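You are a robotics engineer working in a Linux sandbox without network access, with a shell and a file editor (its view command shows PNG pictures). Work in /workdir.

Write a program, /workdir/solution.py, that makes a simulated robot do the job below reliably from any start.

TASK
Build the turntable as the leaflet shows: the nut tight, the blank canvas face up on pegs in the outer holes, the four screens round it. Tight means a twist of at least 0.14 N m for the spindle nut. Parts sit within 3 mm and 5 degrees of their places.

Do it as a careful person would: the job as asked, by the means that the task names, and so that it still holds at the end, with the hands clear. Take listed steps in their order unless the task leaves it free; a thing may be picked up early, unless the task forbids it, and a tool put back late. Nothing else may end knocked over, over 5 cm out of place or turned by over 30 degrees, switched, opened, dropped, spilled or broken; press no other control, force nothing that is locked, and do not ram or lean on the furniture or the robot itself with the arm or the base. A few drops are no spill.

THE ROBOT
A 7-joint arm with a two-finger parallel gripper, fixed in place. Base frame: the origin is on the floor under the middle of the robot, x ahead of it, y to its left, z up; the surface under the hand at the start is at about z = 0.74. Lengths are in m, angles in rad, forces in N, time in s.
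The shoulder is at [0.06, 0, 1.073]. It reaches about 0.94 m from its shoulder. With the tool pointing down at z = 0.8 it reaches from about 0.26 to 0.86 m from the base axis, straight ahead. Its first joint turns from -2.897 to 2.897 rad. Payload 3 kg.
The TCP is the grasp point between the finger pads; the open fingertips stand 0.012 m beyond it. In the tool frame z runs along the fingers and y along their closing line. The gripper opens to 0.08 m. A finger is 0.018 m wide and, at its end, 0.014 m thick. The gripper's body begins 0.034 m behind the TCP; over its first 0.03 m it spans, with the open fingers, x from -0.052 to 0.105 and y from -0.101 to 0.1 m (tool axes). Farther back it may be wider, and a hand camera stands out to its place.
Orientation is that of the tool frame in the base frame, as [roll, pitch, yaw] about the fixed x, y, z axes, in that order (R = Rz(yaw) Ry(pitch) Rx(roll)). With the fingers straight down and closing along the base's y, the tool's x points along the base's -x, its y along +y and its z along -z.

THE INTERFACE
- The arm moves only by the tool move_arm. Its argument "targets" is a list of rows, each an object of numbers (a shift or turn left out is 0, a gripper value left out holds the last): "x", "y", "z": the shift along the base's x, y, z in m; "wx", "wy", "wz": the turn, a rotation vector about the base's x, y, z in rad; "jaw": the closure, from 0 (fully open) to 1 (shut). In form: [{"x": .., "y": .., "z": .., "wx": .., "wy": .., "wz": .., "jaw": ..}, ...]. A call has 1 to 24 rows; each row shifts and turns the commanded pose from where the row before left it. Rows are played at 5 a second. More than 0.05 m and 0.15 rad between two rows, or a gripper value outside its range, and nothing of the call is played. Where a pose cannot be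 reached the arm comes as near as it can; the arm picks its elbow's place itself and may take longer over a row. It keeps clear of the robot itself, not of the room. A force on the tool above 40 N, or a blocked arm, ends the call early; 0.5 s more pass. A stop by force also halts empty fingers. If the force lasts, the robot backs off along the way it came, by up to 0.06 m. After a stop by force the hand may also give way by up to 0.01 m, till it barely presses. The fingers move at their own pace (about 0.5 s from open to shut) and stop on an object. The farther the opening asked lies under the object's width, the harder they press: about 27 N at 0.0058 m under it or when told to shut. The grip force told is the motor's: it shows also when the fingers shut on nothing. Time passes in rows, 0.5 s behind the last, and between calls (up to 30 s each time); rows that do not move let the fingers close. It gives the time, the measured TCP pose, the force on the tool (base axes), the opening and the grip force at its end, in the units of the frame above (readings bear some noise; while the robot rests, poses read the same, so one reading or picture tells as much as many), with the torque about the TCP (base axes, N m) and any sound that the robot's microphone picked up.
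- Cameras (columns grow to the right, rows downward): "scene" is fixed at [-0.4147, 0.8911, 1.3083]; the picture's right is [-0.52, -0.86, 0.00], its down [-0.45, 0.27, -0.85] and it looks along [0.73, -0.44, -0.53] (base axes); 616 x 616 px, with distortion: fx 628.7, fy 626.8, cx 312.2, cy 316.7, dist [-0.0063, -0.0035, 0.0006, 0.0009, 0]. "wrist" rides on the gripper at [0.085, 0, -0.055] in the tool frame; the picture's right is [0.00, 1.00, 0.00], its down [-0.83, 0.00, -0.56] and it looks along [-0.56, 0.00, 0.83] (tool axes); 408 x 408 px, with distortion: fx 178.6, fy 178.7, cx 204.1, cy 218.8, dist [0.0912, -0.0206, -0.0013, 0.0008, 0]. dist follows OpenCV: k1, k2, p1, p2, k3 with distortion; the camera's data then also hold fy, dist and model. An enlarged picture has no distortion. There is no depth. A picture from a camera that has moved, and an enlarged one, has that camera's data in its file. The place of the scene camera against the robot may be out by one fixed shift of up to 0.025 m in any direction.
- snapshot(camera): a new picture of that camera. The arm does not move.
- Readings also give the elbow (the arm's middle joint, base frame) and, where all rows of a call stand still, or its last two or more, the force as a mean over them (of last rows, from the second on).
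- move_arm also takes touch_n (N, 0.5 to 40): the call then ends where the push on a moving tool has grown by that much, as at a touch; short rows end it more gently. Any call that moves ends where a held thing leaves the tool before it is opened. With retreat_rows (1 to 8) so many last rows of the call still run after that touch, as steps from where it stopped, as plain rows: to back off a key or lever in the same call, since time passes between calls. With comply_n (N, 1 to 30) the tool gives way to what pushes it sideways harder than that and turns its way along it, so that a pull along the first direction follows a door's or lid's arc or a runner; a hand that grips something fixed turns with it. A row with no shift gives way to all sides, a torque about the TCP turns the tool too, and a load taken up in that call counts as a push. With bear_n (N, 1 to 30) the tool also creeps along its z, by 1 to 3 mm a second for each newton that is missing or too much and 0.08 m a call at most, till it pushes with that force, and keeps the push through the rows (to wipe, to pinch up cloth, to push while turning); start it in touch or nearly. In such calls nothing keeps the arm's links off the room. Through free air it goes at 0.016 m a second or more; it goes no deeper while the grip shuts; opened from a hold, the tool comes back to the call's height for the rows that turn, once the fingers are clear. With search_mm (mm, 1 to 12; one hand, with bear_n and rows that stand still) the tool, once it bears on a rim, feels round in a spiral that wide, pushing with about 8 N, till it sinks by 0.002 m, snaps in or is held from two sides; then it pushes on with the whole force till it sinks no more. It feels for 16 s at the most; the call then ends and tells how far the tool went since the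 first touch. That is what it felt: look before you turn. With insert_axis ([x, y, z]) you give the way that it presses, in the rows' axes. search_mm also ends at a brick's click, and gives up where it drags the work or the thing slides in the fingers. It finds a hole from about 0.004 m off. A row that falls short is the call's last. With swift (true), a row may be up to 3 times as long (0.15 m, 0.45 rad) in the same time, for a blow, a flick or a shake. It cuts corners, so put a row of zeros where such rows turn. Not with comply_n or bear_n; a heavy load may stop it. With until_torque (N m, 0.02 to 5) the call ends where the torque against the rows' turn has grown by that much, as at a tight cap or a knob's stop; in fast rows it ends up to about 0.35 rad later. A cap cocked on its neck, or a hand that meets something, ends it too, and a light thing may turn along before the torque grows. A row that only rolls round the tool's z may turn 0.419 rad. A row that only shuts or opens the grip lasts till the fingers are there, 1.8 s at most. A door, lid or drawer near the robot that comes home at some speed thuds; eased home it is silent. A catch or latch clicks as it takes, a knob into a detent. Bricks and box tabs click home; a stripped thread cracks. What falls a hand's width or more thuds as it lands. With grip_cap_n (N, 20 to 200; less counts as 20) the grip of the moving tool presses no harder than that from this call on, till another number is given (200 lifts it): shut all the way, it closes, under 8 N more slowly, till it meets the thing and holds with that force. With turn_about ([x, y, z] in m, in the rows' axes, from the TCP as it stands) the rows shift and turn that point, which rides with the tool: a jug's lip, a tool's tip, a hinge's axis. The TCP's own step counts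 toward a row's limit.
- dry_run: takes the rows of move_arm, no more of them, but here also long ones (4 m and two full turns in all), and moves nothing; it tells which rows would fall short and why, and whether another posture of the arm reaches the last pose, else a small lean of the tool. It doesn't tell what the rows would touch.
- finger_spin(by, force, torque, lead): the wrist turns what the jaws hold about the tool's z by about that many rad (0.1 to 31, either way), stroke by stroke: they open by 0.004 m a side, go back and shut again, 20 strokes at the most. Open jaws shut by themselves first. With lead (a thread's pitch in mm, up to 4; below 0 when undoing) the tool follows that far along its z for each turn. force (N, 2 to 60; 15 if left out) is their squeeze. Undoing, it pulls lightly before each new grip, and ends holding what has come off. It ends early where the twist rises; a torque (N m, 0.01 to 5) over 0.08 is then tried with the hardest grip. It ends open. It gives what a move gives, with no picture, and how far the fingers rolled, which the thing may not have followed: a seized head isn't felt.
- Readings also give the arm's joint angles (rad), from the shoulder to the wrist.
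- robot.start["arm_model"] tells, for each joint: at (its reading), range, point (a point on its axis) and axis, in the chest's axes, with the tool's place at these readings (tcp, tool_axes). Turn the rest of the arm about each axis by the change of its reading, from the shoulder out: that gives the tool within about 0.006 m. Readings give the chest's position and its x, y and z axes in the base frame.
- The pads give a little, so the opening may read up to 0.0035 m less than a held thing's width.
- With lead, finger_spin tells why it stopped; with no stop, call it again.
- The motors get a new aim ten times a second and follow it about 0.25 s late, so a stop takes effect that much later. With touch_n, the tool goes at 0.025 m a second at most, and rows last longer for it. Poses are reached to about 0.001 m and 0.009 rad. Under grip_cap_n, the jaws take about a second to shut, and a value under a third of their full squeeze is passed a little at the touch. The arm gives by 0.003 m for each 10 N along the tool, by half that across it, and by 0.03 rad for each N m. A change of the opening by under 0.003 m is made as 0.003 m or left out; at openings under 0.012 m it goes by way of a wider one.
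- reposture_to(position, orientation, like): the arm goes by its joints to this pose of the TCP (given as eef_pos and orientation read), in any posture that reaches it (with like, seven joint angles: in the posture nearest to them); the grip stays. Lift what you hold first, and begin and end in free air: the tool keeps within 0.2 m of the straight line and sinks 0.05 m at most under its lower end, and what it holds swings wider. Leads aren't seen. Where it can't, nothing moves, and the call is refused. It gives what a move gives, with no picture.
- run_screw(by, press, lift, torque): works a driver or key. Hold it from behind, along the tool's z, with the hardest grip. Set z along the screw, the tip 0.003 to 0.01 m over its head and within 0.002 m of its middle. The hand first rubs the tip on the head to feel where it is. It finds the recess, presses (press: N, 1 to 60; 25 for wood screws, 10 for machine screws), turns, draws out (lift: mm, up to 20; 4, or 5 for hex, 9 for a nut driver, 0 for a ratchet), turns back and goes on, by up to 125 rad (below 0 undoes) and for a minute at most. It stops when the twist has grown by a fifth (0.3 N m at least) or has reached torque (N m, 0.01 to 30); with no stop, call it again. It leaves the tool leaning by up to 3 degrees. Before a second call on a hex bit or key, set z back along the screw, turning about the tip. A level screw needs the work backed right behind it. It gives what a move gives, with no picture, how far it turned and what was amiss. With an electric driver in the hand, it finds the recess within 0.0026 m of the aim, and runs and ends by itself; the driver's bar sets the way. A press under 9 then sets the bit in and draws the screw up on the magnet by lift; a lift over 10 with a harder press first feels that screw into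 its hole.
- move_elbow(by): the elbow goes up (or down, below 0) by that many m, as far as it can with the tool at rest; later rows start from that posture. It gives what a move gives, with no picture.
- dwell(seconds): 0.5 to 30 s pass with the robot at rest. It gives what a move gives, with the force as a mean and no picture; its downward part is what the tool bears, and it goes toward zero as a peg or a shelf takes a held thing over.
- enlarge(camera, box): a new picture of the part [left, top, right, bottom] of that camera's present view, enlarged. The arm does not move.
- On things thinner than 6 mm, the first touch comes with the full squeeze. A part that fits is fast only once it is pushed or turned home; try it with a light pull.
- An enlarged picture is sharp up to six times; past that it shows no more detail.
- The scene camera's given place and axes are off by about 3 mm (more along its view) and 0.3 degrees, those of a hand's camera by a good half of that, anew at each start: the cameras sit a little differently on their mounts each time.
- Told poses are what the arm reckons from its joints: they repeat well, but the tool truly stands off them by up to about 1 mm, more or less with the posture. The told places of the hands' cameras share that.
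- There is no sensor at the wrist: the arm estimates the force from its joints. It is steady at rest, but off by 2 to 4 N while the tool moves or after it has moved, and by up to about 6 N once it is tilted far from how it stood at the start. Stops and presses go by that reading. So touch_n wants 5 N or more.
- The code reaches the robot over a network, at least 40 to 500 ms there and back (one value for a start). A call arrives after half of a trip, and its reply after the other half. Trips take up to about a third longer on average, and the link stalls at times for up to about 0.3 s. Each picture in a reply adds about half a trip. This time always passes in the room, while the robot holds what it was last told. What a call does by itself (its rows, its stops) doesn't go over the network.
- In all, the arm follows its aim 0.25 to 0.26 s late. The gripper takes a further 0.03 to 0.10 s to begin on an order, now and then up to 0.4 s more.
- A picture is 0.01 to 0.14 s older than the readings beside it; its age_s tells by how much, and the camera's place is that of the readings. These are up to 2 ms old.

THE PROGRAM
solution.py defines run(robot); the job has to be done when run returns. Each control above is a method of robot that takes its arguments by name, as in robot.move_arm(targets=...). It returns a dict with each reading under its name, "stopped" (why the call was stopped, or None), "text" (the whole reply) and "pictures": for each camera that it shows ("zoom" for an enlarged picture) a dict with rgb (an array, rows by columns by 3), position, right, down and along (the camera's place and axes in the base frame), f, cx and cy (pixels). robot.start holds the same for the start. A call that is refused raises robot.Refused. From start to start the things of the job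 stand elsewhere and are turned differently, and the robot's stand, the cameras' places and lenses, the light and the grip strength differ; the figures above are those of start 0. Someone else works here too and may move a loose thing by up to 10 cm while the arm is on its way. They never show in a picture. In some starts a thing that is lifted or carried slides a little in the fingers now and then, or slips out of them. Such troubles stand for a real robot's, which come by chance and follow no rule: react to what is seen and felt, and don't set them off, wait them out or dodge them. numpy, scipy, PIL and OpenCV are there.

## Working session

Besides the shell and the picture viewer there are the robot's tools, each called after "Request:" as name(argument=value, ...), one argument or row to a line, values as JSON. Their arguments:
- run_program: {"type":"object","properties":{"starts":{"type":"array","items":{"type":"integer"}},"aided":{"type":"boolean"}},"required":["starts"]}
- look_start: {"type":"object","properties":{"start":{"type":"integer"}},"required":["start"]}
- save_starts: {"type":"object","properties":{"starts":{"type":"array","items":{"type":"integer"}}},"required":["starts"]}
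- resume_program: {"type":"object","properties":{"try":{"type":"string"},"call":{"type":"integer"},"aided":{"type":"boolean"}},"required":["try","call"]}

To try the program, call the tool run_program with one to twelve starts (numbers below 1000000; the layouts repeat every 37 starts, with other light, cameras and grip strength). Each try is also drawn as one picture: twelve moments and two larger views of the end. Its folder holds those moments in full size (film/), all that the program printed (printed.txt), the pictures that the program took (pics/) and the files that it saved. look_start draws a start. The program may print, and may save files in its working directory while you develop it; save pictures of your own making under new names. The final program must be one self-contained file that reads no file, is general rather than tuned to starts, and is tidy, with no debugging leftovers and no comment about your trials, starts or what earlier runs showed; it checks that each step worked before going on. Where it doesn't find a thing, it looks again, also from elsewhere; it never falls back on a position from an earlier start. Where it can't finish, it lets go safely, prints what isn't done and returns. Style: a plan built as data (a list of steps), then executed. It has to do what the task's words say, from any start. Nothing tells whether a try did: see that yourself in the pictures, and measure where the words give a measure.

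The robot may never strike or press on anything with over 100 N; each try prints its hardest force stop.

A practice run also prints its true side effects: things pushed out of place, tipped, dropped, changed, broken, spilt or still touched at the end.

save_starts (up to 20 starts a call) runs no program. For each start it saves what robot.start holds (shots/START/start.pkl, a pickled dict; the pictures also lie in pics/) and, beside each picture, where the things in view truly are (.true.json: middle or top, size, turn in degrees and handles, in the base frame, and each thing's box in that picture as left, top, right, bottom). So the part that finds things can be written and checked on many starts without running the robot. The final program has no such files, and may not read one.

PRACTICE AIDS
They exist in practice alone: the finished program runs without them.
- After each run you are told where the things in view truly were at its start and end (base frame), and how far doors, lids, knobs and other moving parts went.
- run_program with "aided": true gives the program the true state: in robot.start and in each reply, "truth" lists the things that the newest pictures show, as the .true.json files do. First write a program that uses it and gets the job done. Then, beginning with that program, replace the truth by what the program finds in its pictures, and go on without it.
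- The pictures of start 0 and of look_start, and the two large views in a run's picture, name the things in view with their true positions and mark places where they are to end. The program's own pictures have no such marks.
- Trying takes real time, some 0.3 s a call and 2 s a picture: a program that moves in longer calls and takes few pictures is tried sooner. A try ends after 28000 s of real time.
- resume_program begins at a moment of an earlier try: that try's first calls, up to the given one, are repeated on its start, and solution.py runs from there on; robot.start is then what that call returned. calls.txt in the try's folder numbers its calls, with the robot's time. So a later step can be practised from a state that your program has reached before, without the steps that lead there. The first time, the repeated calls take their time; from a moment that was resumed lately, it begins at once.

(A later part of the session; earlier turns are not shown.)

```bash
cd /workdir && cat src/g_handling.py
```

```text
# ---------------------------------------------------------------- looking, taking and putting

FINE = 0.55 * MM
PEGS = [f"peg {k}" for k in (1, 2, 3, 4)]
SCREENS = [f"screen {k}" for k in (1, 2, 3, 4)]
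BARS = ["yellow arm", "orange arm"]
PARTS = [*BARS, "hub", "slide ring", "nut", "collar", *PEGS]


@dataclass
class Load:
    """What the hand holds: the grip as last seen, and where the thing was taken from."""
    thing: Thing
    grip: Grip
    source: np.ndarray


def corners(thing):
    return carry(thing.pose, thing.shape.corners)


def extent(thing):
    """What a close picture takes in: a screen's near end, and so much round the nut that its lobes blur."""
    if thing.shape is SCREEN:
        return carry(thing.pose, np.r_[box((-135, -30), (0,), (0,)), box((-115, -30), (0,), (105,))])
    return carry(thing.pose, thing.shape.corners * ((3.2, 3.2, 1) if thing.shape is NUT else 1))


def differ(a, b, period, within=8 * MM):
    """Whether two poses of a thing differ by more than a survey can tell."""
    turned = abs(wrap(yaw_of(a) - yaw_of(b), period)) if period else np.linalg.norm(a[:3, 2] - b[:3, 2])
    return np.linalg.norm(at(a) - at(b)) > within or turned > 8 * DEG


class Worker:
    """Knows where things are, and moves them."""

    def __init__(self, robot):
        self.arm, self.failures = Arm(robot), (Trouble, ValueError, robot.Refused)
        self.things, self.mounted = {}, []
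        self.load = self.survey = None
        self.errand, self.left_at = ("", []), at(self.arm.tool)

    def holds(self):
        """Whether the fingers are still kept apart by the load."""
        width = self.load.grip.width
        return self.arm.width > max(width - 6 * MM, width / 3)

    def check_hold(self):
        if not self.holds():
            raise Trouble(f"the {self.load.thing.name} has left the fingers")

    def unload(self, rest):
        """Notes that the hand is empty, and where the thing should now be."""
        self.load.thing.pose, self.load, self.left_at = rest, None, at(rest)

    def others(self, *apart):
        return [t for t in self.things.values() if t not in (*apart, self.load and self.load.thing)]

    def picture(self, points, margin=8 * MM):
        """A picture of the points that knows what the load hides."""
        picture = self.arm.picture(points, margin)
        if self.load:
            picture.held = [Thing("load", self.load.thing.shape, picture.tool @ inv(self.load.grip.pose))]
        return picture

    def around(self, thing, within=0.12):
        return [t for t in self.others(thing) if t.shape is not SCREEN and distance(t, at(thing.pose)) < within]

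    def loose(self):
        return [t for t in self.others() if t.name in PARTS and t.name not in self.mounted]

    def room(self, *apart):
        return Room(self.arm.chain, self.others(*apart))

    def turning(self):
        return [name for name in self.mounted if name not in ("base", "spindle", "nut", *SCREENS)]

    def spin(self, angle):
        axle = self.things["spindle"].pose
        return axle @ turn(z=angle) @ inv(axle)

    def group_of(self, thing):
        """The names of the things that go along with a thing."""
        racked = [name for name in SCREENS if name in self.things and name not in self.mounted]
        groups = self.turning(), self.mounted, ["canvas", "stand"]
        return next((group for group in groups if thing.name in group), [thing.name, *racked * (thing.shape is RACK)])

    def shift_all(self, names, change):
        for name in names:
            self.things[name].pose = change @ self.things[name].pose

    def travel(self, posture):
        """Goes to a posture, as low as the things on the way allow."""
        arm, load = self.arm, self.load
        room = self.room()
        points = carry(inv(load.grip.pose), load.thing.shape.skin[::5]) if load else np.zeros((1, 3))
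        points = np.r_[points, points + (0, 0, 15 * MM)]
        ends = np.array([arm.joints, posture])
        tools, raised = arm.chain.forward(ends)[0], ends
        for level in tools[:, 2, 3].min() + np.arange(0, 0.3, 0.03):
            higher = arm.chain.solve(np.array([shift(z=max(level - T[2, 3], 0)) @ T for T in tools]), raised, relax=False)
            raised = np.where(np.isnan(higher), raised, higher)
            if room.passes(np.linspace(*raised, 4 + int(np.ptp(raised, axis=0).max() * 12)), arm.width, points):
                break
        else:
            raise Trouble("there is no free way for the arm")
        arm.go(moved_to(arm.tool, at(arm.tool) + at(arm.chain.forward(raised[0])[0][0]) - at(tools[0])))
        arm.swing(raised[1])
        arm.go(tools[1], 10 * MM)

    def visit(self, *tools):
        """Goes to the easiest of the tool's poses, and returns it."""
        room = self.room()
        free = [T for T, gaps in zip(tools, room.hand_gaps(tools, 0, 0.08)) if gaps.min() > 20 * MM]
        cost, posture = min((room.reach([T], self.arm.joints) for T in free), key=lambda r: r[0], default=(0, None))
        if posture is None:
            raise Trouble("the hand cannot get to where it would look from")
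        self.travel(posture)
        self.arm.play([{}])
        return min(tools, key=lambda tool: np.linalg.norm(tool - self.arm.tool))

    def look_down(self, height=0.19):
        """Brings the hand over the middle of the turntable."""
        base = self.things["base"].pose
        self.visit(*[base @ pointing_down((0, 0, height), k * np.pi / 2) for k in range(4)])

    def look_over_table(self, offset=0.0):
        """Finds the base and all that is not yet mounted; offset turns the views to look from elsewhere."""
        pictures, azimuths = [], np.array([95, 52, 9, -34]) * DEG + offset
        for azimuth in azimuths[::1 if self.arm.joints[0] > 0.5 else -1]:
            above = moved_to(flat(0, 0, 0, azimuth), (*self.arm.chain.shoulder[:2], TABLE + 0.455))
            self.visit(pointing_down(carry(above, (0.45, 0, 0)), azimuth))
            pictures += self.arm.tiles()
        self.survey = Survey(pictures)
        self.find_turntable()
        self.find_parts()
        self.survey.shades.clear()

    def find_turntable(self):
        base = self.survey.find("base", [])
        if base is None:
            raise Trouble("the base is not found")
        if not self.mounted:
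            self.things.update(base=base, spindle=Thing("spindle", SPINDLE, base.pose))
            self.mounted = ["base", "spindle"]
        before = self.things["base"].pose
        if differ(base.pose, before, np.pi / 2):
            yaw = yaw_of(before) + wrap(yaw_of(base.pose) - yaw_of(before), np.pi / 2)
            self.shift_all(self.mounted, flat(*at(base.pose), yaw) @ inv(before))
        cross = carry(base.pose, box((-70, 70), (-70, 70), (54,)))
        self.follow_turn(max(self.survey.showing(base), key=lambda picture: picture.sees(cross).sum()), 180)

    def find_parts(self):
        """The part of the errand is looked for last, as it may have fallen on the others."""
        before, (wanted, seats) = list(self.things.values()), self.errand
        names = [name for name in ("leaflet", "holder", "rack") if name not in self.things]
        names += [name for name in ("canvas", *PARTS) if name not in self.mounted]
        names.sort(key=lambda name: (family(name) == wanted, list(KINDS).index(family(name))))
        self.things = {name: t for name, t in self.things.items() if name not in names}
        for name in names:
            last = name == names[-1] and family(name) == wanted
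            thing = self.survey.find(name, self.others(), seats * last, self.left_at)
            if thing:
                same = [t for t in before if t.shape is thing.shape and t.astray == thing.astray
                        and not differ(t.pose, thing.pose, kind_of(name).period, 6 * MM)]
                self.things[name] = replace([*same, thing][0], name=name)
        if "canvas" in self.things and "stand" not in self.things:
            self.things["stand"] = Thing("stand", STAND, self.stand_pose())

    def stand_pose(self):
        """The stand under the canvas has its long side across the way from the base."""
        canvas = self.things["canvas"].pose
        x, y, _ = carry(inv(canvas), at(self.things["base"].pose))
        return canvas @ turn(z=np.pi / 2 * (abs(x) > abs(y)))

    def locate(self, thing, pictures, spread, within=0.0, least=0.3):
        """Measures a thing in close pictures, after a search within so far round it."""
        trials, others = [replace(thing)], self.around(thing)
        if within:
            trials.append(replace(thing))
            snap(trials[1], pictures, others, within, 3 * DEG * (spread[5] > 0.05), blur=3.5)
        shares = [fit_resting(trial, pictures, spread, others) for trial in trials]
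        if max(shares) < least:
            raise Trouble(f"the {thing.name} is not where it was")
        self.shift_all(self.group_of(thing), trials[np.argmax(shares)].pose @ inv(thing.pose))

    def follow_turn(self, picture, span=42):
        """The cross spins freely: finds how far it has turned since it was last seen, up to span degrees."""
        axle, names, results = self.things["spindle"].pose, self.turning(), []
        if names:
            self.shift_all(names, shift(*(at(axle) - at(self.things[names[0]].pose))[:2]))
        steps = np.linspace(-2 * MM, 2 * MM, 7)
        moves = grid(steps, steps, 0, 0, 0, np.linspace(-3, 3, 13) * DEG)
        for angle in np.arange(-span, span + 1, 6) * DEG:
            parts = [replace(self.things[name], pose=self.spin(angle) @ self.things[name].pose) for name in names]
            scores = sum(scan(part, [picture], moves, axle, parts, 3) for part in parts if part.shape not in (RING, COLLAR))
            if np.any(scores):
                results.append((scores.max() * (0.87 - 0.02 * abs(angle) if angle else 1), angle + moves[scores.argmax(), 5]))
        self.shift_all(names, self.spin(max(results, default=(0, 0))[1]))

    def check_neighbours(self, thing):
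        """Makes sure that the loose things round a thing still lie where they were seen."""
        near = [t for t in self.around(thing, 0.17) if t in self.loose()]
        picture = near and self.arm.picture(np.concatenate([corners(t) for t in near]))
        for other in near:
            if picture.sees(carry(other.pose, other.shape.skin), self.around(other)).mean() > 0.6:
                self.locate(other, [picture], leeway(other), 6 * MM, least=0.22)

    def sight(self, thing, tool):
        """Measures a thing from two heights over the tool's pose at it; returns the pictures."""
        relative, pictures = inv(thing.pose) @ tool, []
        for height, within in ((HOVER, 8 * MM), (0.045, 2 * MM)):
            self.arm.go(shift(z=height) @ thing.pose @ relative, 10 * MM)
            pictures.append(self.arm.picture(extent(thing), 4 * MM + within))
            self.locate(thing, pictures[-1:], leeway(thing), within)
        self.locate(thing, pictures, leeway(thing))
        return pictures

    def approach(self, thing, grip, stance):
        """Looks at the thing closely, or at the rack for a screen, and brings the open fingers round it."""
        arm, thing.pose = self.arm, stance.pose
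        arm.jaws(grip.opening)
        self.travel(stance.posture)
        self.check_neighbours(thing)
        pictures = self.sight(self.things["rack"] if thing.shape is SCREEN else thing, thing.pose @ grip.pose)
        if thing.shape is PEG and lies(thing):
            turn_cone_right(thing, pictures, self.around(thing))
            if thing.pose[:3, 2] @ stance.pose[:3, 2] < 0:
                raise Trouble("the peg lies the other way round")
        tool = thing.pose @ grip.pose
        if self.room(thing).hand_gaps([tool], grip.width, grip.opening).min() < 0.3 * MM:
            raise Trouble(f"there is no room for the fingers at the {thing.name}")
        arm.go(shift(z=np.ptp(corners(thing)[:, 2]).clip(0.015, 0.03)) @ tool, FINE)
        arm.go(tool, FINE, speed=0.03, touch_n=8)

    def take(self, thing, grip, stance):
        """Grips a thing and lifts it."""
        self.approach(thing, grip, stance)
        arm, slide = self.arm, self.room(thing).way_out(thing)
        arm.jaws(0, grip_cap_n=40)
        if not max(grip.width - 5 * MM, grip.width / 3) < arm.width < grip.width + 2 * MM:
            raise Trouble(f"the fingers did not get the {thing.name}")
        along_pads = untwist(inv(thing.pose @ grip.pose) @ arm.tool) * (1, 0, 1, 0, 1, 0)
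        self.load = Load(thing, replace(grip, pose=grip.pose @ twist(along_pads)), thing.pose)
        if slide.any():
            arm.go(shift(*slide + 0.7 * MM * UP) @ arm.tool, MM, speed=0.02, touch_n=10)
        lifted, rest = shift(z=0.03) @ arm.tool, shift(*slide) @ thing.pose
        arm.move(lifted, speed=0.05)
        if self.see_load() > 7 * MM and self.let_down(rest):
            raise Trouble(f"the {thing.name} slid in the fingers")
        arm.go(lifted, speed=0.05)

    def let_down(self, rest):
        """Lowers the load as it hangs, and lets go if it gets down to the level of its rest."""
        load = self.load
        hanging, shape = self.arm.tool @ inv(load.grip.pose), load.thing.shape
        height = carry(hanging, shape.corners)[:, 2].min() - carry(rest, shape.corners)[:, 2].min()
        if self.lower(shift(z=-height) @ hanging, force=6) > 7 * MM:
            return False
        self.release(beneath(hanging, rest))
        return True

    def see_load(self):
        """Measures how the load sits in the fingers; returns how far it has slid."""
        arm, thing, grip = self.arm, self.load.thing, self.load.grip
        self.check_hold()
        shape = pinched_canvas(arm.width + 0.05 * MM) if thing.shape is CANVAS else thing.shape
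        thing = Thing(thing.name, shape, arm.tool @ inv(grip.pose))
        picture = arm.picture(extent(thing))
        thing.pose = picture.tool @ inv(grip.pose)
        if find_in_hand(thing, picture) < 0.25:
            raise Trouble(f"the {thing.name} is not seen in the fingers")
        before, grip.pose = grip.pose, inv(thing.pose) @ picture.tool
        return np.linalg.norm(at(grip.pose) - at(before))

    def bring(self, stance, entry, aim=None, aside=0.0):
        """Carries the load to just above its entry into a seat; returns the seat's pose.

        aim measures the seat in the pictures so far and returns its pose. A load that would hide
        the seat waits so far aside for the first of them.
        """
        arm, load, seat, pictures = self.arm, self.load, stance.pose, []
        self.travel(stance.posture)
        for height, offset in ((entry + 0.04, aside), (entry + 0.01, 0)):
            arm.go(shift(z=height) @ seat @ load.grip.pose @ shift(y=offset), MM)
            self.see_load()
            seat = aim(pictures) if aim else seat
        if self.room().hand_gaps([seat @ load.grip.pose], load.grip.width, load.grip.opening).min() < 0.1 * MM:
            raise Trouble(f"the {load.thing.name} has slid too far in the fingers")
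        arm.go(shift(z=entry + 3 * MM) @ seat @ load.grip.pose, FINE, speed=0.025, touch_n=15)
        return seat

    def lower(self, seat, beyond=2.5 * MM, force=7):
        """Lowers the load till it touches; returns how far above the seat that is."""
        self.arm.move(shift(z=-beyond) @ seat @ self.load.grip.pose, speed=0.02, touch_n=force)
        return self.height_over(seat)

    def height_over(self, seat):
        self.check_hold()
        return (self.arm.tool @ inv(self.load.grip.pose))[2, 3] - seat[2, 3]

    def release(self, rest):
        """Opens the fingers, at first only just, and backs off upward; rest is where the thing should then be."""
        arm, load = self.arm, self.load
        if load.thing.shape is not SCREEN:
            arm.jaws(load.grip.width + 2.5 * MM)
        arm.jaws(load.grip.opening)
        self.unload(rest)
        arm.go(shift(z=0.02) @ arm.tool, speed=0.05)
        arm.go(shift(z=0.035) @ arm.tool)

    def set_down(self, stance):
        """Puts the load on the table."""
        seat = self.bring(stance, 0.02)
        self.lower(seat, force=6)
        self.load.thing.astray = False
        self.release(seat)

    def put_back(self):
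        """Lowers the load by feel where it came from."""
        arm, load = self.arm, self.load
        stance = self.room().stance([load.source], turns_of(load.thing), load.grip, arm.joints)
        seat = stance.pose if stance else shift(z=3 * MM) @ load.source
        self.visit(shift(z=HOVER) @ seat @ load.grip.pose)
        arm.go(shift(z=0.04) @ seat @ load.grip.pose, FINE)
        self.lower(seat, force=6)
        self.release(seat)

    def move_aside(self, thing, suits):
        """Lays a thing on a free spot from which it can go on, as told by suits."""
        room, pose = self.room(thing), turn(z=yaw_of(thing.pose))
        if thing.shape is PEG and lies(thing):
            pose = turn(z=np.arctan2(thing.pose[1, 2], thing.pose[0, 2])) @ LYING
        level = TABLE - carry(pose, thing.shape.corners)[:, 2].min()
        yaws = np.arange(0, 2 * np.pi, np.pi / 4) if lies(thing) or thing.shape in (YELLOW, ORANGE) else [0]
        for spot in itertools.islice(self.survey.free_spots(self.others(thing), self.arm.chain.shoulder), 6):
            for yaw in sorted(yaws, key=lambda yaw: abs(wrap(yaw))):
                goal = moved_to(turn(z=yaw) @ pose, (*spot, level))
                laid = Thing(thing.name, thing.shape, goal)
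                skin = carry(goal, thing.shape.skin)
                if room.tree.query(skin)[0].min() > 15 * MM and self.survey.on_table(skin) and suits(laid):
                    plan = room.transfer(thing, [goal], self.arm.joints)
                    if plan:
                        self.take(thing, *plan[:2])
                        self.set_down(plan[2])
                        return True
        return False

    def drag(self, thing, slide):
        """Draws a thing sideways under the shut fingertips."""
        arm, tools = self.arm, self.room(thing).drags(thing, slide)
        relative = inv(thing.pose) @ shift(z=-HOVER) @ self.visit(*[shift(z=HOVER) @ tool for tool in tools])
        self.sight(thing, thing.pose @ relative)
        arm.jaws(0)
        arm.go(shift(z=0.01) @ thing.pose @ relative, MM, touch_n=8)
        arm.move(shift(z=-5 * MM) @ thing.pose @ relative, speed=0.01, touch_n=5)
        arm.move(shift(*slide * (1 + lies(thing))) @ arm.tool, speed=0.012, bear_n=7)
        thing.pose = shift(*slide) @ thing.pose
        arm.go(shift(z=0.05) @ arm.tool, speed=0.03)

    def drag_free(self, thing):
        """Draws a thing toward room and within reach, if it can be drawn at all."""
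        room, skin = self.room(thing), carry(thing.pose, thing.shape.skin)
        beside = room.above(skin)

        def merit(slide):
            beyond = np.linalg.norm((skin.mean(0) + slide - self.arm.chain.shoulder)[:2]) - 0.7
            return min(beside.query(skin + slide)[0].min(), 0.03) - max(beyond, 0) / 2

        slides = [slide for slide in slides_for(thing) if self.survey.on_table(skin + slide) and room.drags(thing, slide)]
        if slides:
            self.drag(thing, max(slides, key=merit))
        return bool(slides)

    def stance_at(self, goals, thing, grip):
        stance = self.room(thing).stance(goals, turns_of(thing), grip, self.arm.joints)
        if not stance:
            raise Trouble(f"there is no way for the hand with the {thing.name}")
        return stance

    def fetch(self, thing, goals, grips=None):
        """Takes a thing so that it can go to one of the goals; returns the stance there."""
        def plan_for(candidate, *apart):
            return self.room(thing, *apart).transfer(candidate, goals, self.arm.joints, grips)

        if self.load:
            return self.stance_at(goals, thing, self.load.grip)
        for _ in range(4):
            plan = plan_for(thing)
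            if plan:
                self.take(thing, *plan[:2])
                return plan[2]
            loose = sorted((t for t in self.around(thing) if t in self.loose()), key=lambda t: distance(t, at(thing.pose)))
            can_take = np.isfinite(self.room(thing).take_cost(thing, self.arm.joints))
            if not (can_take and self.move_aside(thing, plan_for)
                    or any(self.move_aside(other, lambda laid: distance(laid, at(thing.pose)) > 0.08) for other in loose)
                    or self.drag_free(thing)):
                break
        raise Trouble(f"there is no way to take the {thing.name}")
```

```bash
cd /workdir && cat src/a_head.py src/e_arm.py src/f_planning.py
```

```text
"""Builds the pouring turntable from its loose parts, guided by the wrist camera."""
import contextlib
import itertools
from dataclasses import dataclass, replace

import cv2
import numpy as np
from numpy.linalg import inv
from scipy.spatial import ConvexHull, cKDTree
from scipy.spatial.transform import Rotation

MM = 0.001
DEG = np.pi / 180
TABLE = 0.74
UP = np.array([0.0, 0.0, 1.0])


class Trouble(Exception):
    """A step did not have the effect that it should have."""


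# ---------------------------------------------------------------- poses (4 x 4 matrices)

def shift(x=0.0, y=0.0, z=0.0):
    T = np.eye(4)
    T[:3, 3] = x, y, z
    return T


def turn(x=0.0, y=0.0, z=0.0):
    T = np.eye(4)
    T[:3, :3] = cv2.Rodrigues(np.array([x, y, z], float))[0]
    return T


def from_axes(x, y, z, origin):
    T = shift(*origin)
    T[:3, :3] = Rotation.from_matrix(np.transpose([x, y, z])).as_matrix()
    return T


def twist(six):
    return shift(*six[:3]) @ turn(*six[3:])


def untwist(T):
    return np.r_[T[:3, 3], Rotation.from_matrix(T[:3, :3]).as_rotvec()]


def carry(T, points):
    return np.asarray(points) @ T[:3, :3].T + T[:3, 3]


def at(T):
    return T[:3, 3].copy()


def moved_to(T, point):
    out = T.copy()
    out[:3, 3] = point
    return out


def beneath(T, rest):
    """The pose rest, moved on its level to lie right under T."""
    return moved_to(rest, (T[0, 3], T[1, 3], rest[2, 3]))


def yaw_of(T):
    return np.arctan2(T[1, 0], T[0, 0])


def flat(x, y, z, yaw=0.0):
    return shift(x, y, z) @ turn(z=yaw)


def wrap(angle, period=2 * np.pi):
    return (angle + period / 2) % period - period / 2


def unit(v):
    return v / np.maximum(np.linalg.norm(v, axis=-1, keepdims=True), 1e-12)


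def grid(*axes):
    return np.stack(np.meshgrid(*axes, indexing="ij"), -1).reshape(-1, len(axes))


def pointing_down(point, heading, lean=0.0):
    """The tool with its camera looking along heading; lean swings the fingers that way."""
    return flat(*point, heading) @ turn(y=np.pi - lean)


# ---------------------------------------------------------------- the arm

class Chain:
    """The arm's kinematics, for many postures at a time."""

    def __init__(self, start):
        model, chest = start["arm_model"], from_axes(*start["chest axes"], start["chest position"])
        self.zero, (self.low, self.high) = np.array(model["at"]), np.transpose(model["range"])
        self.points, self.axes = carry(chest, model["point"]), unit(model["axis"] @ chest[:3, :3].T)
        self.home = chest @ from_axes(*model["tool_axes"], model["tcp"])
        self.skew = np.array([np.cross(np.eye(3), axis) for axis in self.axes])
        self.shoulder = self.points[0]

    def forward(self, q):
        """The tool's poses, and a point and the axis of each joint."""
        angle = (np.atleast_2d(q) - self.zero)[..., None, None]
        links = np.tile(np.eye(4), (len(angle), 7, 1, 1))
        links[..., :3, :3] += np.sin(angle) * self.skew + (1 - np.cos(angle)) * (self.skew @ self.skew)
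        links[..., :3, 3] = self.points - (links[..., :3, :3] @ self.points[..., None])[..., 0]
        for k in range(1, 7):
            links[:, k] = links[:, k - 1] @ links[:, k]
        points = (links[..., :3, :3] @ self.points[..., None])[..., 0] + links[..., :3, 3]
        return links[:, -1] @ self.home, points, (links[..., :3, :3] @ self.axes[..., None])[..., 0]

    def strain(self, q):
        """Grows near the joints' limits, with the elbow swung out and with the arm or the wrist stretched."""
        off = (2 * q - self.low - self.high) / (self.high - self.low)
        stretch = 3 * np.maximum(0.95 - q[..., 3], 0) ** 2 + 8 * np.maximum(0.25 - q[..., 5], 0) ** 2
        return (off ** 8).sum(-1) * 2 + 0.25 * q[..., 2] ** 2 + stretch

    def solve(self, targets, seeds, rounds=40, relax=True):
        """Postures that reach the targets, found from the seeds; rows of NaN where there is none."""
        q = np.array(seeds, float, ndmin=2)
        targets = np.broadcast_to(targets, (len(q), 4, 4))
        for k in range(rounds):
            tool, points, axes = self.forward(q)
            wrong = Rotation.from_matrix(targets[:, :3, :3] @ tool[:, :3, :3].transpose(0, 2, 1)).as_rotvec()
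            error = np.c_[targets[:, :3, 3] - tool[:, :3, 3], 0.3 * wrong]
            ways = np.concatenate([np.cross(axes, tool[:, None, :3, 3] - points), 0.3 * axes], 2)
            back = ways @ np.linalg.inv(ways.transpose(0, 2, 1) @ ways + 2e-4 * np.eye(6))
            step = (back @ error[..., None])[..., 0]
            if relax and k < rounds - 8:
                ease = np.clip((self.strain(q)[:, None] - self.strain(q[:, None] + 0.01 * np.eye(7))) * 25, -0.2, 0.2)
                step += ease - (back @ (ease[:, None] @ ways).transpose(0, 2, 1))[..., 0]
            step *= np.minimum(1, 0.4 / (np.abs(step).max(1, keepdims=True) + 1e-9))
            q = np.clip(q + step, self.low + 0.07, self.high - 0.07)
        q[(np.linalg.norm(error, axis=1) > 0.5 * MM) | (q[:, 3] < 0.6)] = np.nan
        return q

    def postures(self, target, near):
        """The different postures that reach the target, the easiest first."""
        wrist = carry(target, (0, 0, -0.2)) - self.shoulder
        facing = np.arctan2(wrist[1], wrist[0])
        seeds = [(facing, 0.3, 0, 1.9, roll, 1.3, spin) for roll in (-1.6, 0, 1.6) for spin in (-2.9, -0.8, 1.3)]
        q = self.solve(target, [near, *seeds])
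        q = q[~np.isnan(q[:, 0]) & (np.abs(q[:, 2]) < 1.3)]
        q = q[np.argsort(self.strain(q) + 0.03 * np.abs(q - near).sum(1))]
        return [a for k, a in enumerate(q) if all(np.abs(a - b).max() > 0.6 for b in q[:k])]


def tool_pose(reply):
    T = shift(*reply["eef_pos"])
    T[:3, :3] = Rotation.from_euler("xyz", reply["orientation"]).as_matrix()
    return T


def row(a, b, share=1.0):
    """The row that leads a share of the way from pose a to pose b."""
    step = share * np.r_[at(b) - at(a), untwist(b @ inv(a))[3:]]
    return dict(zip(("x", "y", "z", "wx", "wy", "wz"), step.tolist()))


def closure(opening):
    return float(np.clip(1 - opening / 0.08, 0, 1))


class Arm:
    """Moves and pictures; every move starts from the measured pose, with rise added to its told height."""

    def __init__(self, robot):
        self.robot, self.chain, self.reply = robot, Chain(robot.start), robot.start
        self.tool, self.rise = tool_pose(robot.start), 0.0
        self.lens = robot.snapshot(camera="wrist")["pictures"]["wrist"]
        self.mount, self.error = inv(self.tool) @ camera_pose(self.lens), np.eye(4)

    @property
    def joints(self):
        return np.array(self.reply["joint angles"])

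    @property
    def width(self):
        return self.reply["width"]

    def note(self, reply):
        self.reply, self.tool = reply, shift(z=self.rise) @ tool_pose(reply)
        return reply["stopped"]

    def correct_height(self, change):
        self.rise += change
        self.tool = shift(z=change) @ self.tool

    def play(self, rows, **options):
        """Plays rows; tells why they were cut short, if they were."""
        for first in range(0, len(rows), 24):
            stopped = self.note(self.robot.move_arm(targets=rows[first:first + 24], **options))
            if stopped:
                return stopped
        return None

    def rows(self, poses, speed):
        """Rows that lead from the present pose through the poses, in straight lines."""
        rows = []
        for a, b in zip([self.tool, *poses], poses):
            length = max(np.linalg.norm(at(b) - at(a)), np.linalg.norm(untwist(b @ inv(a))[3:]) / 3)
            count = 1 + int(length * 5 / speed)
            rows += [row(a, b, 1 / count)] * count
        return rows

    def move(self, *poses, speed=0.12, **options):
        return self.play([*self.rows(poses, speed), {}], **options)

    def follow(self, way, **options):
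        """Moves through (pose, opening) pairs that lie close together, from the nearest on, with the jaws in step.

        It goes on after a stop that leaves no force on the tool.
        """
        for _ in range(3):
            way = way[np.argmin([np.linalg.norm(pose - self.tool) for pose, _ in way]):]
            poses = [self.tool, *[pose for pose, _ in way]]
            rows = [{**row(a, b), "jaw": closure(opening)} for a, (b, opening) in zip(poses, way)]
            stopped = self.play([*rows, {}], **options)
            if not stopped:
                return
            if np.linalg.norm(self.reply["force"]) > 10:
                break
        raise Trouble("a move ended early: " + stopped)

    def go(self, target, within=3 * MM, **options):
        """Moves through free air to the target, and takes out what the joints' friction leaves."""
        for _ in range(5):
            off = untwist(inv(self.tool) @ target)
            if np.linalg.norm(off[:3]) < within and np.linalg.norm(off[3:]) < 0.003 + 6 * within:
                return
            slight = np.linalg.norm(off[:3]) < 1.5 * MM and np.linalg.norm(off[3:]) < 0.015
            stopped = self.move(self.tool @ twist(0.6 * off) if slight else target, **options)
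            if stopped:
                raise Trouble("a move ended early: " + stopped)
        if np.linalg.norm(at(self.tool) - at(target)) > max(within, 4 * MM):
            raise Trouble("the hand does not get to its place")

    def swing(self, posture, stride=1.2):
        """Goes to the posture along a straight line in the joints' space; a stride that is refused is split."""
        for q in np.linspace(self.joints, posture, 2 + int(np.abs(posture - self.joints).max() / stride))[1:]:
            T = self.chain.forward(q)[0][0]
            try:
                stopped = self.note(self.robot.reposture_to(
                    position=at(T).tolist(), orientation=Rotation.from_matrix(T[:3, :3]).as_euler("xyz").tolist(),
                    like=q.tolist()))
            except self.robot.Refused:
                stopped = self.swing(q, stride / 4) if stride > 0.2 else self.move(T)
            if stopped:
                raise Trouble("a move ended early: " + stopped)

    def jaws(self, opening, **options):
        self.play([{"jaw": closure(opening)}] * 2, **options)

    def crop(self, middle, size):
        """An enlarged picture of a square of the wrist camera's view."""
        full = len(self.lens["rgb"])
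        size = int(np.clip(size, full / 6, full))
        left, top = np.clip(np.subtract(middle, size / 2), 0, full - size).astype(int).tolist()
        data = self.robot.enlarge(camera="wrist", box=[left, top, left + size, top + size])["pictures"]["zoom"]
        self.tool = shift(z=self.rise) @ camera_pose(data) @ inv(self.mount)
        return Picture(data, self.tool, self.mount, self.width, self.error)

    def picture(self, points, margin=8 * MM):
        """A picture, enlarged as far as it still shows the points."""
        local = carry(inv(self.tool @ self.error @ self.mount), (np.reshape(points, (-1, 1, 3))
                      + margin * np.r_[np.eye(3), -np.eye(3)]).reshape(-1, 3))
        rays = np.clip(local[:, :2] / np.maximum(local[:, 2:], 1e-3), -1.3, 1.3)
        squared = (rays ** 2).sum(1, keepdims=True)
        bend = 1 + self.lens["dist"][0] * squared + self.lens["dist"][1] * squared ** 2
        pixels = np.clip(self.lens["f"] * rays * bend + (self.lens["cx"], self.lens["cy"]), 0, len(self.lens["rgb"]))
        return self.crop((pixels.min(0) + pixels.max(0)) / 2, np.ptp(pixels, axis=0).max())

    def finger_pictures(self):
        pictures = []
        for opening in (0.03, 0.08):
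            self.jaws(opening)
            self.play([{}])
            pictures += [self.picture(carry(self.tool, (0, side * (opening / 2 + 0.006), 0.002)), 0.02) for side in (-1, 1)]
        return pictures

    def tiles(self):
        """Enlarged pictures that together show all in front of the fingers."""
        third = len(self.lens["rgb"]) / 3
        return [self.crop(middle, third) for middle in grid((0.5, 1.5, 2.5), (0.5, 1.4)) * third]


# ---------------------------------------------------------------- planning

# Boxes round the hand in the tool's frame, mirrored in y; those of a finger count from its pad.
JAW = np.array([[(-9.5, 9.5), (0, 14.5), (-6, 12)], [(-9.5, 9.5), (7, 20), (-12.5, -7)],
                [(-10.5, 10.5), (10, 27), (-34, -12.5)]]) * MM
BODY = np.array([[(-33, 33), (0, 103), (-128, -33)], [(-53, -32), (0, 20), (-82, -34)],
                 [(32, 60), (0, 14), (-128, -62)], [(60, 117), (0, 22), (-97, -54)],
                 [(82, 103), (0, 22), (-60, -44)]]) * MM
RISE = np.outer((0, 6, 14, 26, 45, 70), UP) * MM
HOVER = 0.1


@dataclass(eq=False)
class Grip:
    """The tool's pose in a thing's frame, the jaws' openings on it and round it, and its drawback."""
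    pose: np.ndarray
    width: float
    opening: float
    cost: float = 0.0


@dataclass(eq=False)
class Stance:
    """One way for the arm to hold a thing at a pose; posture is that above it."""
    cost: float
    pose: np.ndarray
    posture: np.ndarray
    goal: int


def low_grip(lean, x=0.0, clear=2 * MM):
    """The tool's pose with the lowest corner of its pads just clear of a thing's underside."""
    height = clear + 12 * MM * np.cos(lean) + 9.5 * MM * abs(np.sin(lean))
    return pointing_down((x - 3 * MM * np.sin(lean), 0, height), 0, lean)


def peg_grip(lean):
    """Keeps the pads clear of the arm when the peg is seated, and of the table when it lies."""
    c, s = abs(np.cos(lean)), abs(np.sin(lean))
    aside = 12 * s + 9.5 * c - 10 if s > 0.6 else 3 * s
    return pointing_down(np.array([-np.sign(lean) * aside, 0, 12 * c + 9.5 * s - 7.3]) * MM, 0, lean)


def screen_grip(lean, past):
    """Off the middle of the top edge, so far that the camera looks down past the screen's end."""
    return pointing_down(np.array([101 * np.cos(33 * DEG - lean) - 116 - past, 0, 95]) * MM, 0, lean)


def grips_for(thing):
    """The grips that suit a thing, the best first; the last of the slants is for the very end of the arm's reach."""
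    leans = np.array([0, 12, -12, 22, -22, 32, -42]) * DEG
    slants = [*[(a, 0) for a in leans], (leans[-1], 7)]
    if thing.shape is PEG:
        leans = np.r_[leans, np.array([45, 50, -62, -68, 70, 90, -90]) * DEG]
        poses = [(peg_grip(a), abs(a) * 2) for a in leans]
    elif thing.shape in (YELLOW, ORANGE):
        poses = [(low_grip(a, x * MM), abs(a) * 3 + abs(x + 30) / 60) for a in leans for x in (-42, 42, -66, 66)]
    elif thing.shape is HUB:
        poses = [(turn(z=(45 + off) * DEG) @ low_grip(a, x * MM, 7 * MM), abs(a) * 3 + x + (off / 22) ** 2)
                 for a, x in slants for off in (0, -12, 12, -30, 30, 45)]
    elif thing.shape is SCREEN:
        grips = [Grip(screen_grip(a * DEG, past), 3 * MM, 15 * MM, abs(a) / 15 + past / 12)
                 for a in (0, 8, -8, 16, -16) for past in (15, 35, 55)]
        return sorted(grips, key=lambda grip: grip.cost)
    else:
        poses = [(low_grip(a, x * MM, (3 if thing.shape is NUT else 2) * MM), abs(a) * 3 + x) for a, x in slants]
    width = np.ptp(thing.shape.corners[:, 1])
    grips = [Grip(pose, width, width + room * MM, cost + extra) for pose, cost in poses for room, extra in ((12, 0), (6, 1.2))]
    if thing.shape is PEG and lies(thing):
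        by_its_tips = shift(z=0.6 * MM) @ turn(x=np.pi / 2) @ shift(z=-7 * MM)
        grips.append(Grip(by_its_tips, 47 * MM, 59 * MM, 9))
    return sorted(grips, key=lambda grip: grip.cost)


def turns_of(thing):
    """The turns about its own axis that leave a thing as it is."""
    period = kind_of(thing.name).period
    return [turn(z=yaw) for yaw in np.arange(0, 2 * np.pi - 0.01, period or 15 * DEG)]


def slides_for(thing):
    """The ways to draw a thing along: one that lies only rolls, and a tall one would tip."""
    if lies(thing):
        return [far * MM * unit(np.cross(thing.pose[:3, 2], UP)) for far in (-12, 12)]
    return [carry(turn(z=k * np.pi / 4), (0.03, 0, 0)) for k in range(8) if thing.shape not in (PEG, SCREEN)]


class Room:
    """What the arm has to keep clear of."""

    def __init__(self, chain, things):
        self.chain = chain
        self.cloud = np.concatenate([np.zeros((1, 3)), *[carry(t.pose, t.shape.skin) for t in things]])
        self.tree = cKDTree(self.cloud)

    def hand_gaps(self, tools, width, opening, sweep=RISE):
        """For each pose, the gaps of the hand's boxes to things and to the table, while it sweeps."""
        boxes = np.r_[JAW + np.array([(0, 0), (width / 2, opening / 2), (0, 0)]), BODY]
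        corners = np.concatenate([grid(x, (-y[1], y[1]), z) for x, y, z in boxes])
        low, high = np.float32(boxes).transpose(2, 0, 1)[:, :, :, None]
        gaps = []
        for tool in tools:
            lowest = carry(tool, corners)[:, 2].reshape(len(boxes), -1).min(1) - TABLE
            near = self.cloud[self.tree.query_ball_point(carry(tool, (0.02, 0, -0.06)), 0.16)] if lowest.min() > 0 else []
            local = np.float32(carry(inv(tool), (np.reshape(near, (-1, 1, 3)) - sweep).reshape(-1, 3)))
            local[:, 1] = np.abs(local[:, 1])
            local = local[(local[:, 2] < 0.03) & ((local[:, 2] < -0.015) | (np.abs(local[:, 0]) < 0.03))].T.copy()
            outside = np.maximum(np.maximum(low - local, local - high), 0)
            gap = np.sqrt((outside ** 2).sum(1).min(1, initial=1))
            gaps.append(np.minimum(gap, np.where((lowest > MM) & (np.arange(len(boxes)) == 0), 1, lowest)))
        return np.array(gaps)

    def link_gaps(self, postures):
        """For each posture, the gap that wrist and forearm leave."""
        tools, points, _ = self.chain.forward(postures)
        line = np.stack([*[tools[:, :3, 3] - back * tools[:, :3, 2] for back in (0.14, 0.22)], points[:, 5], points[:, 3]], 1)
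        balls = np.concatenate([line[:, :-1] + s * np.diff(line, axis=1) for s in np.arange(0, 1, 0.2)], 1)
        return (np.minimum(self.tree.query(balls)[0], balls[..., 2] - TABLE) - np.tile((50, 60, 65), 5) * MM).min(1)

    def passes(self, postures, opening, load):
        """Whether the arm can go through the postures with its load (points in the tool's frame)."""
        tools = self.chain.forward(postures)[0]
        points = np.concatenate([carry(tool, load) for tool in tools])
        gaps = (self.tree.query(points)[0], points[:, 2] - TABLE, self.link_gaps(postures),
                self.hand_gaps(tools, 0, opening, RISE[:1]))
        return min(gap.min(initial=1) for gap in gaps) > 18 * MM

    def reach(self, tools, near):
        """What it costs to pass through the poses, and the posture at the first of them."""
        for q in self.chain.postures(tools[-1], near):
            way = self.chain.solve(np.array(tools), [q] * len(tools), relax=False)
            if not np.isnan(way).any() and np.abs(way - q).max() < 0.9 and self.link_gaps(way).min() > 5 * MM:
                return self.chain.strain(way).max() + 0.1 * np.abs(way[0] - near).sum(), way[0]
        return np.inf, None

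    def stance(self, goals, turns, grip, near, sweep=RISE, limit=np.inf):
        """The best way to hold a thing at one of the goals, if one costs less than the limit."""
        poses = [goal @ T for goal in goals for T in turns]
        tools = np.array([pose @ grip.pose for pose in poses])
        costs = crowding(self.hand_gaps(tools, grip.width, grip.opening, sweep)) + 30 * tools[:, 2, 1] ** 2
        best = None
        for k in np.argsort(costs, kind="stable"):
            if costs[k] < limit:
                cost, posture = self.reach([shift(z=HOVER) @ tools[k], tools[k]], near)
                if costs[k] + cost < limit:
                    best, limit = Stance(costs[k] + cost, poses[k], posture, k // len(turns)), costs[k] + cost - 0.25
        return best

    def above(self, skin):
        """All that is higher than what a thing rests on."""
        return cKDTree(self.cloud[self.cloud[:, 2] > skin[:, 2].min() + 2 * MM])

    def way_out(self, thing):
        """The slide that frees a thing from under a neighbour before it is lifted."""
        if thing.shape is SCREEN or thing.astray:
            return np.zeros(3)
        skin = carry(thing.pose, thing.shape.skin)
        above = self.above(skin)
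        slides = [np.zeros(3)] + [carry(turn(z=a * DEG), (far * MM, 0, 0)) for far in (5, 10, 15) for a in range(0, 360, 30)]
        gaps = np.array([above.query(skin + slide + RISE[:, None], distance_upper_bound=6 * MM)[0].min() for slide in slides])
        merit = np.minimum(gaps, 6 * MM) - np.linalg.norm(slides, axis=1) / 4 - (gaps < 3 * MM)
        return slides[merit.argmax() if gaps[0] < 3 * MM <= gaps.max() else 0]

    def transfer(self, thing, goals, near, grips=None):
        """The best grip for taking a thing to one of the goals, with the stances at both ends."""
        turns, best, limit = turns_of(thing), None, 30.0
        sweep = np.r_[RISE, RISE + self.way_out(thing)]
        sweep = np.unique(sweep, axis=0)
        for grip in grips or grips_for(thing):
            if grip.cost < limit:
                take = self.stance([thing.pose], turns, grip, near, sweep, limit - grip.cost)
                put = take and self.stance(goals, turns, grip, take.posture, RISE, limit - grip.cost - take.cost)
                if put:
                    best, limit = (grip, take, put), grip.cost + take.cost + put.cost - 0.5
        return best

    def take_cost(self, thing, near):
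        plan = self.transfer(thing, [thing.pose], near)
        return plan[0].cost + plan[1].cost if plan else np.inf

    def drags(self, thing, slide):
        """The poses from which the shut fingertips can draw a thing so far; over one that rolls they go twice as far."""
        skin, rolls = carry(thing.pose, thing.shape.skin), int(lies(thing))
        top = np.r_[skin.mean(0)[:2], skin[:, 2].max() + 12 * MM] - slide / 2 * rolls
        headings = np.arctan2(slide[1], slide[0]) + np.arange(12) * np.pi / 6
        tools = [pointing_down(top, heading, lean) for heading in headings for lean in (0, 38 * DEG)[:2 - rolls]]
        gaps = self.hand_gaps(tools, 0, 0, np.r_[RISE, RISE + slide * (1 + rolls)]).min(1)
        return [tool for tool, gap in zip(tools, gaps) if gap > 2 * MM]


def crowding(gaps):
    """A cost for each row of gaps: 0 where there is room, infinite where the hand does not fit."""
    return np.where(gaps.min(-1) < 1.2 * MM, np.inf, (np.maximum(0, 1 - gaps / (9 * MM)) ** 3 * 6).sum(-1))
```

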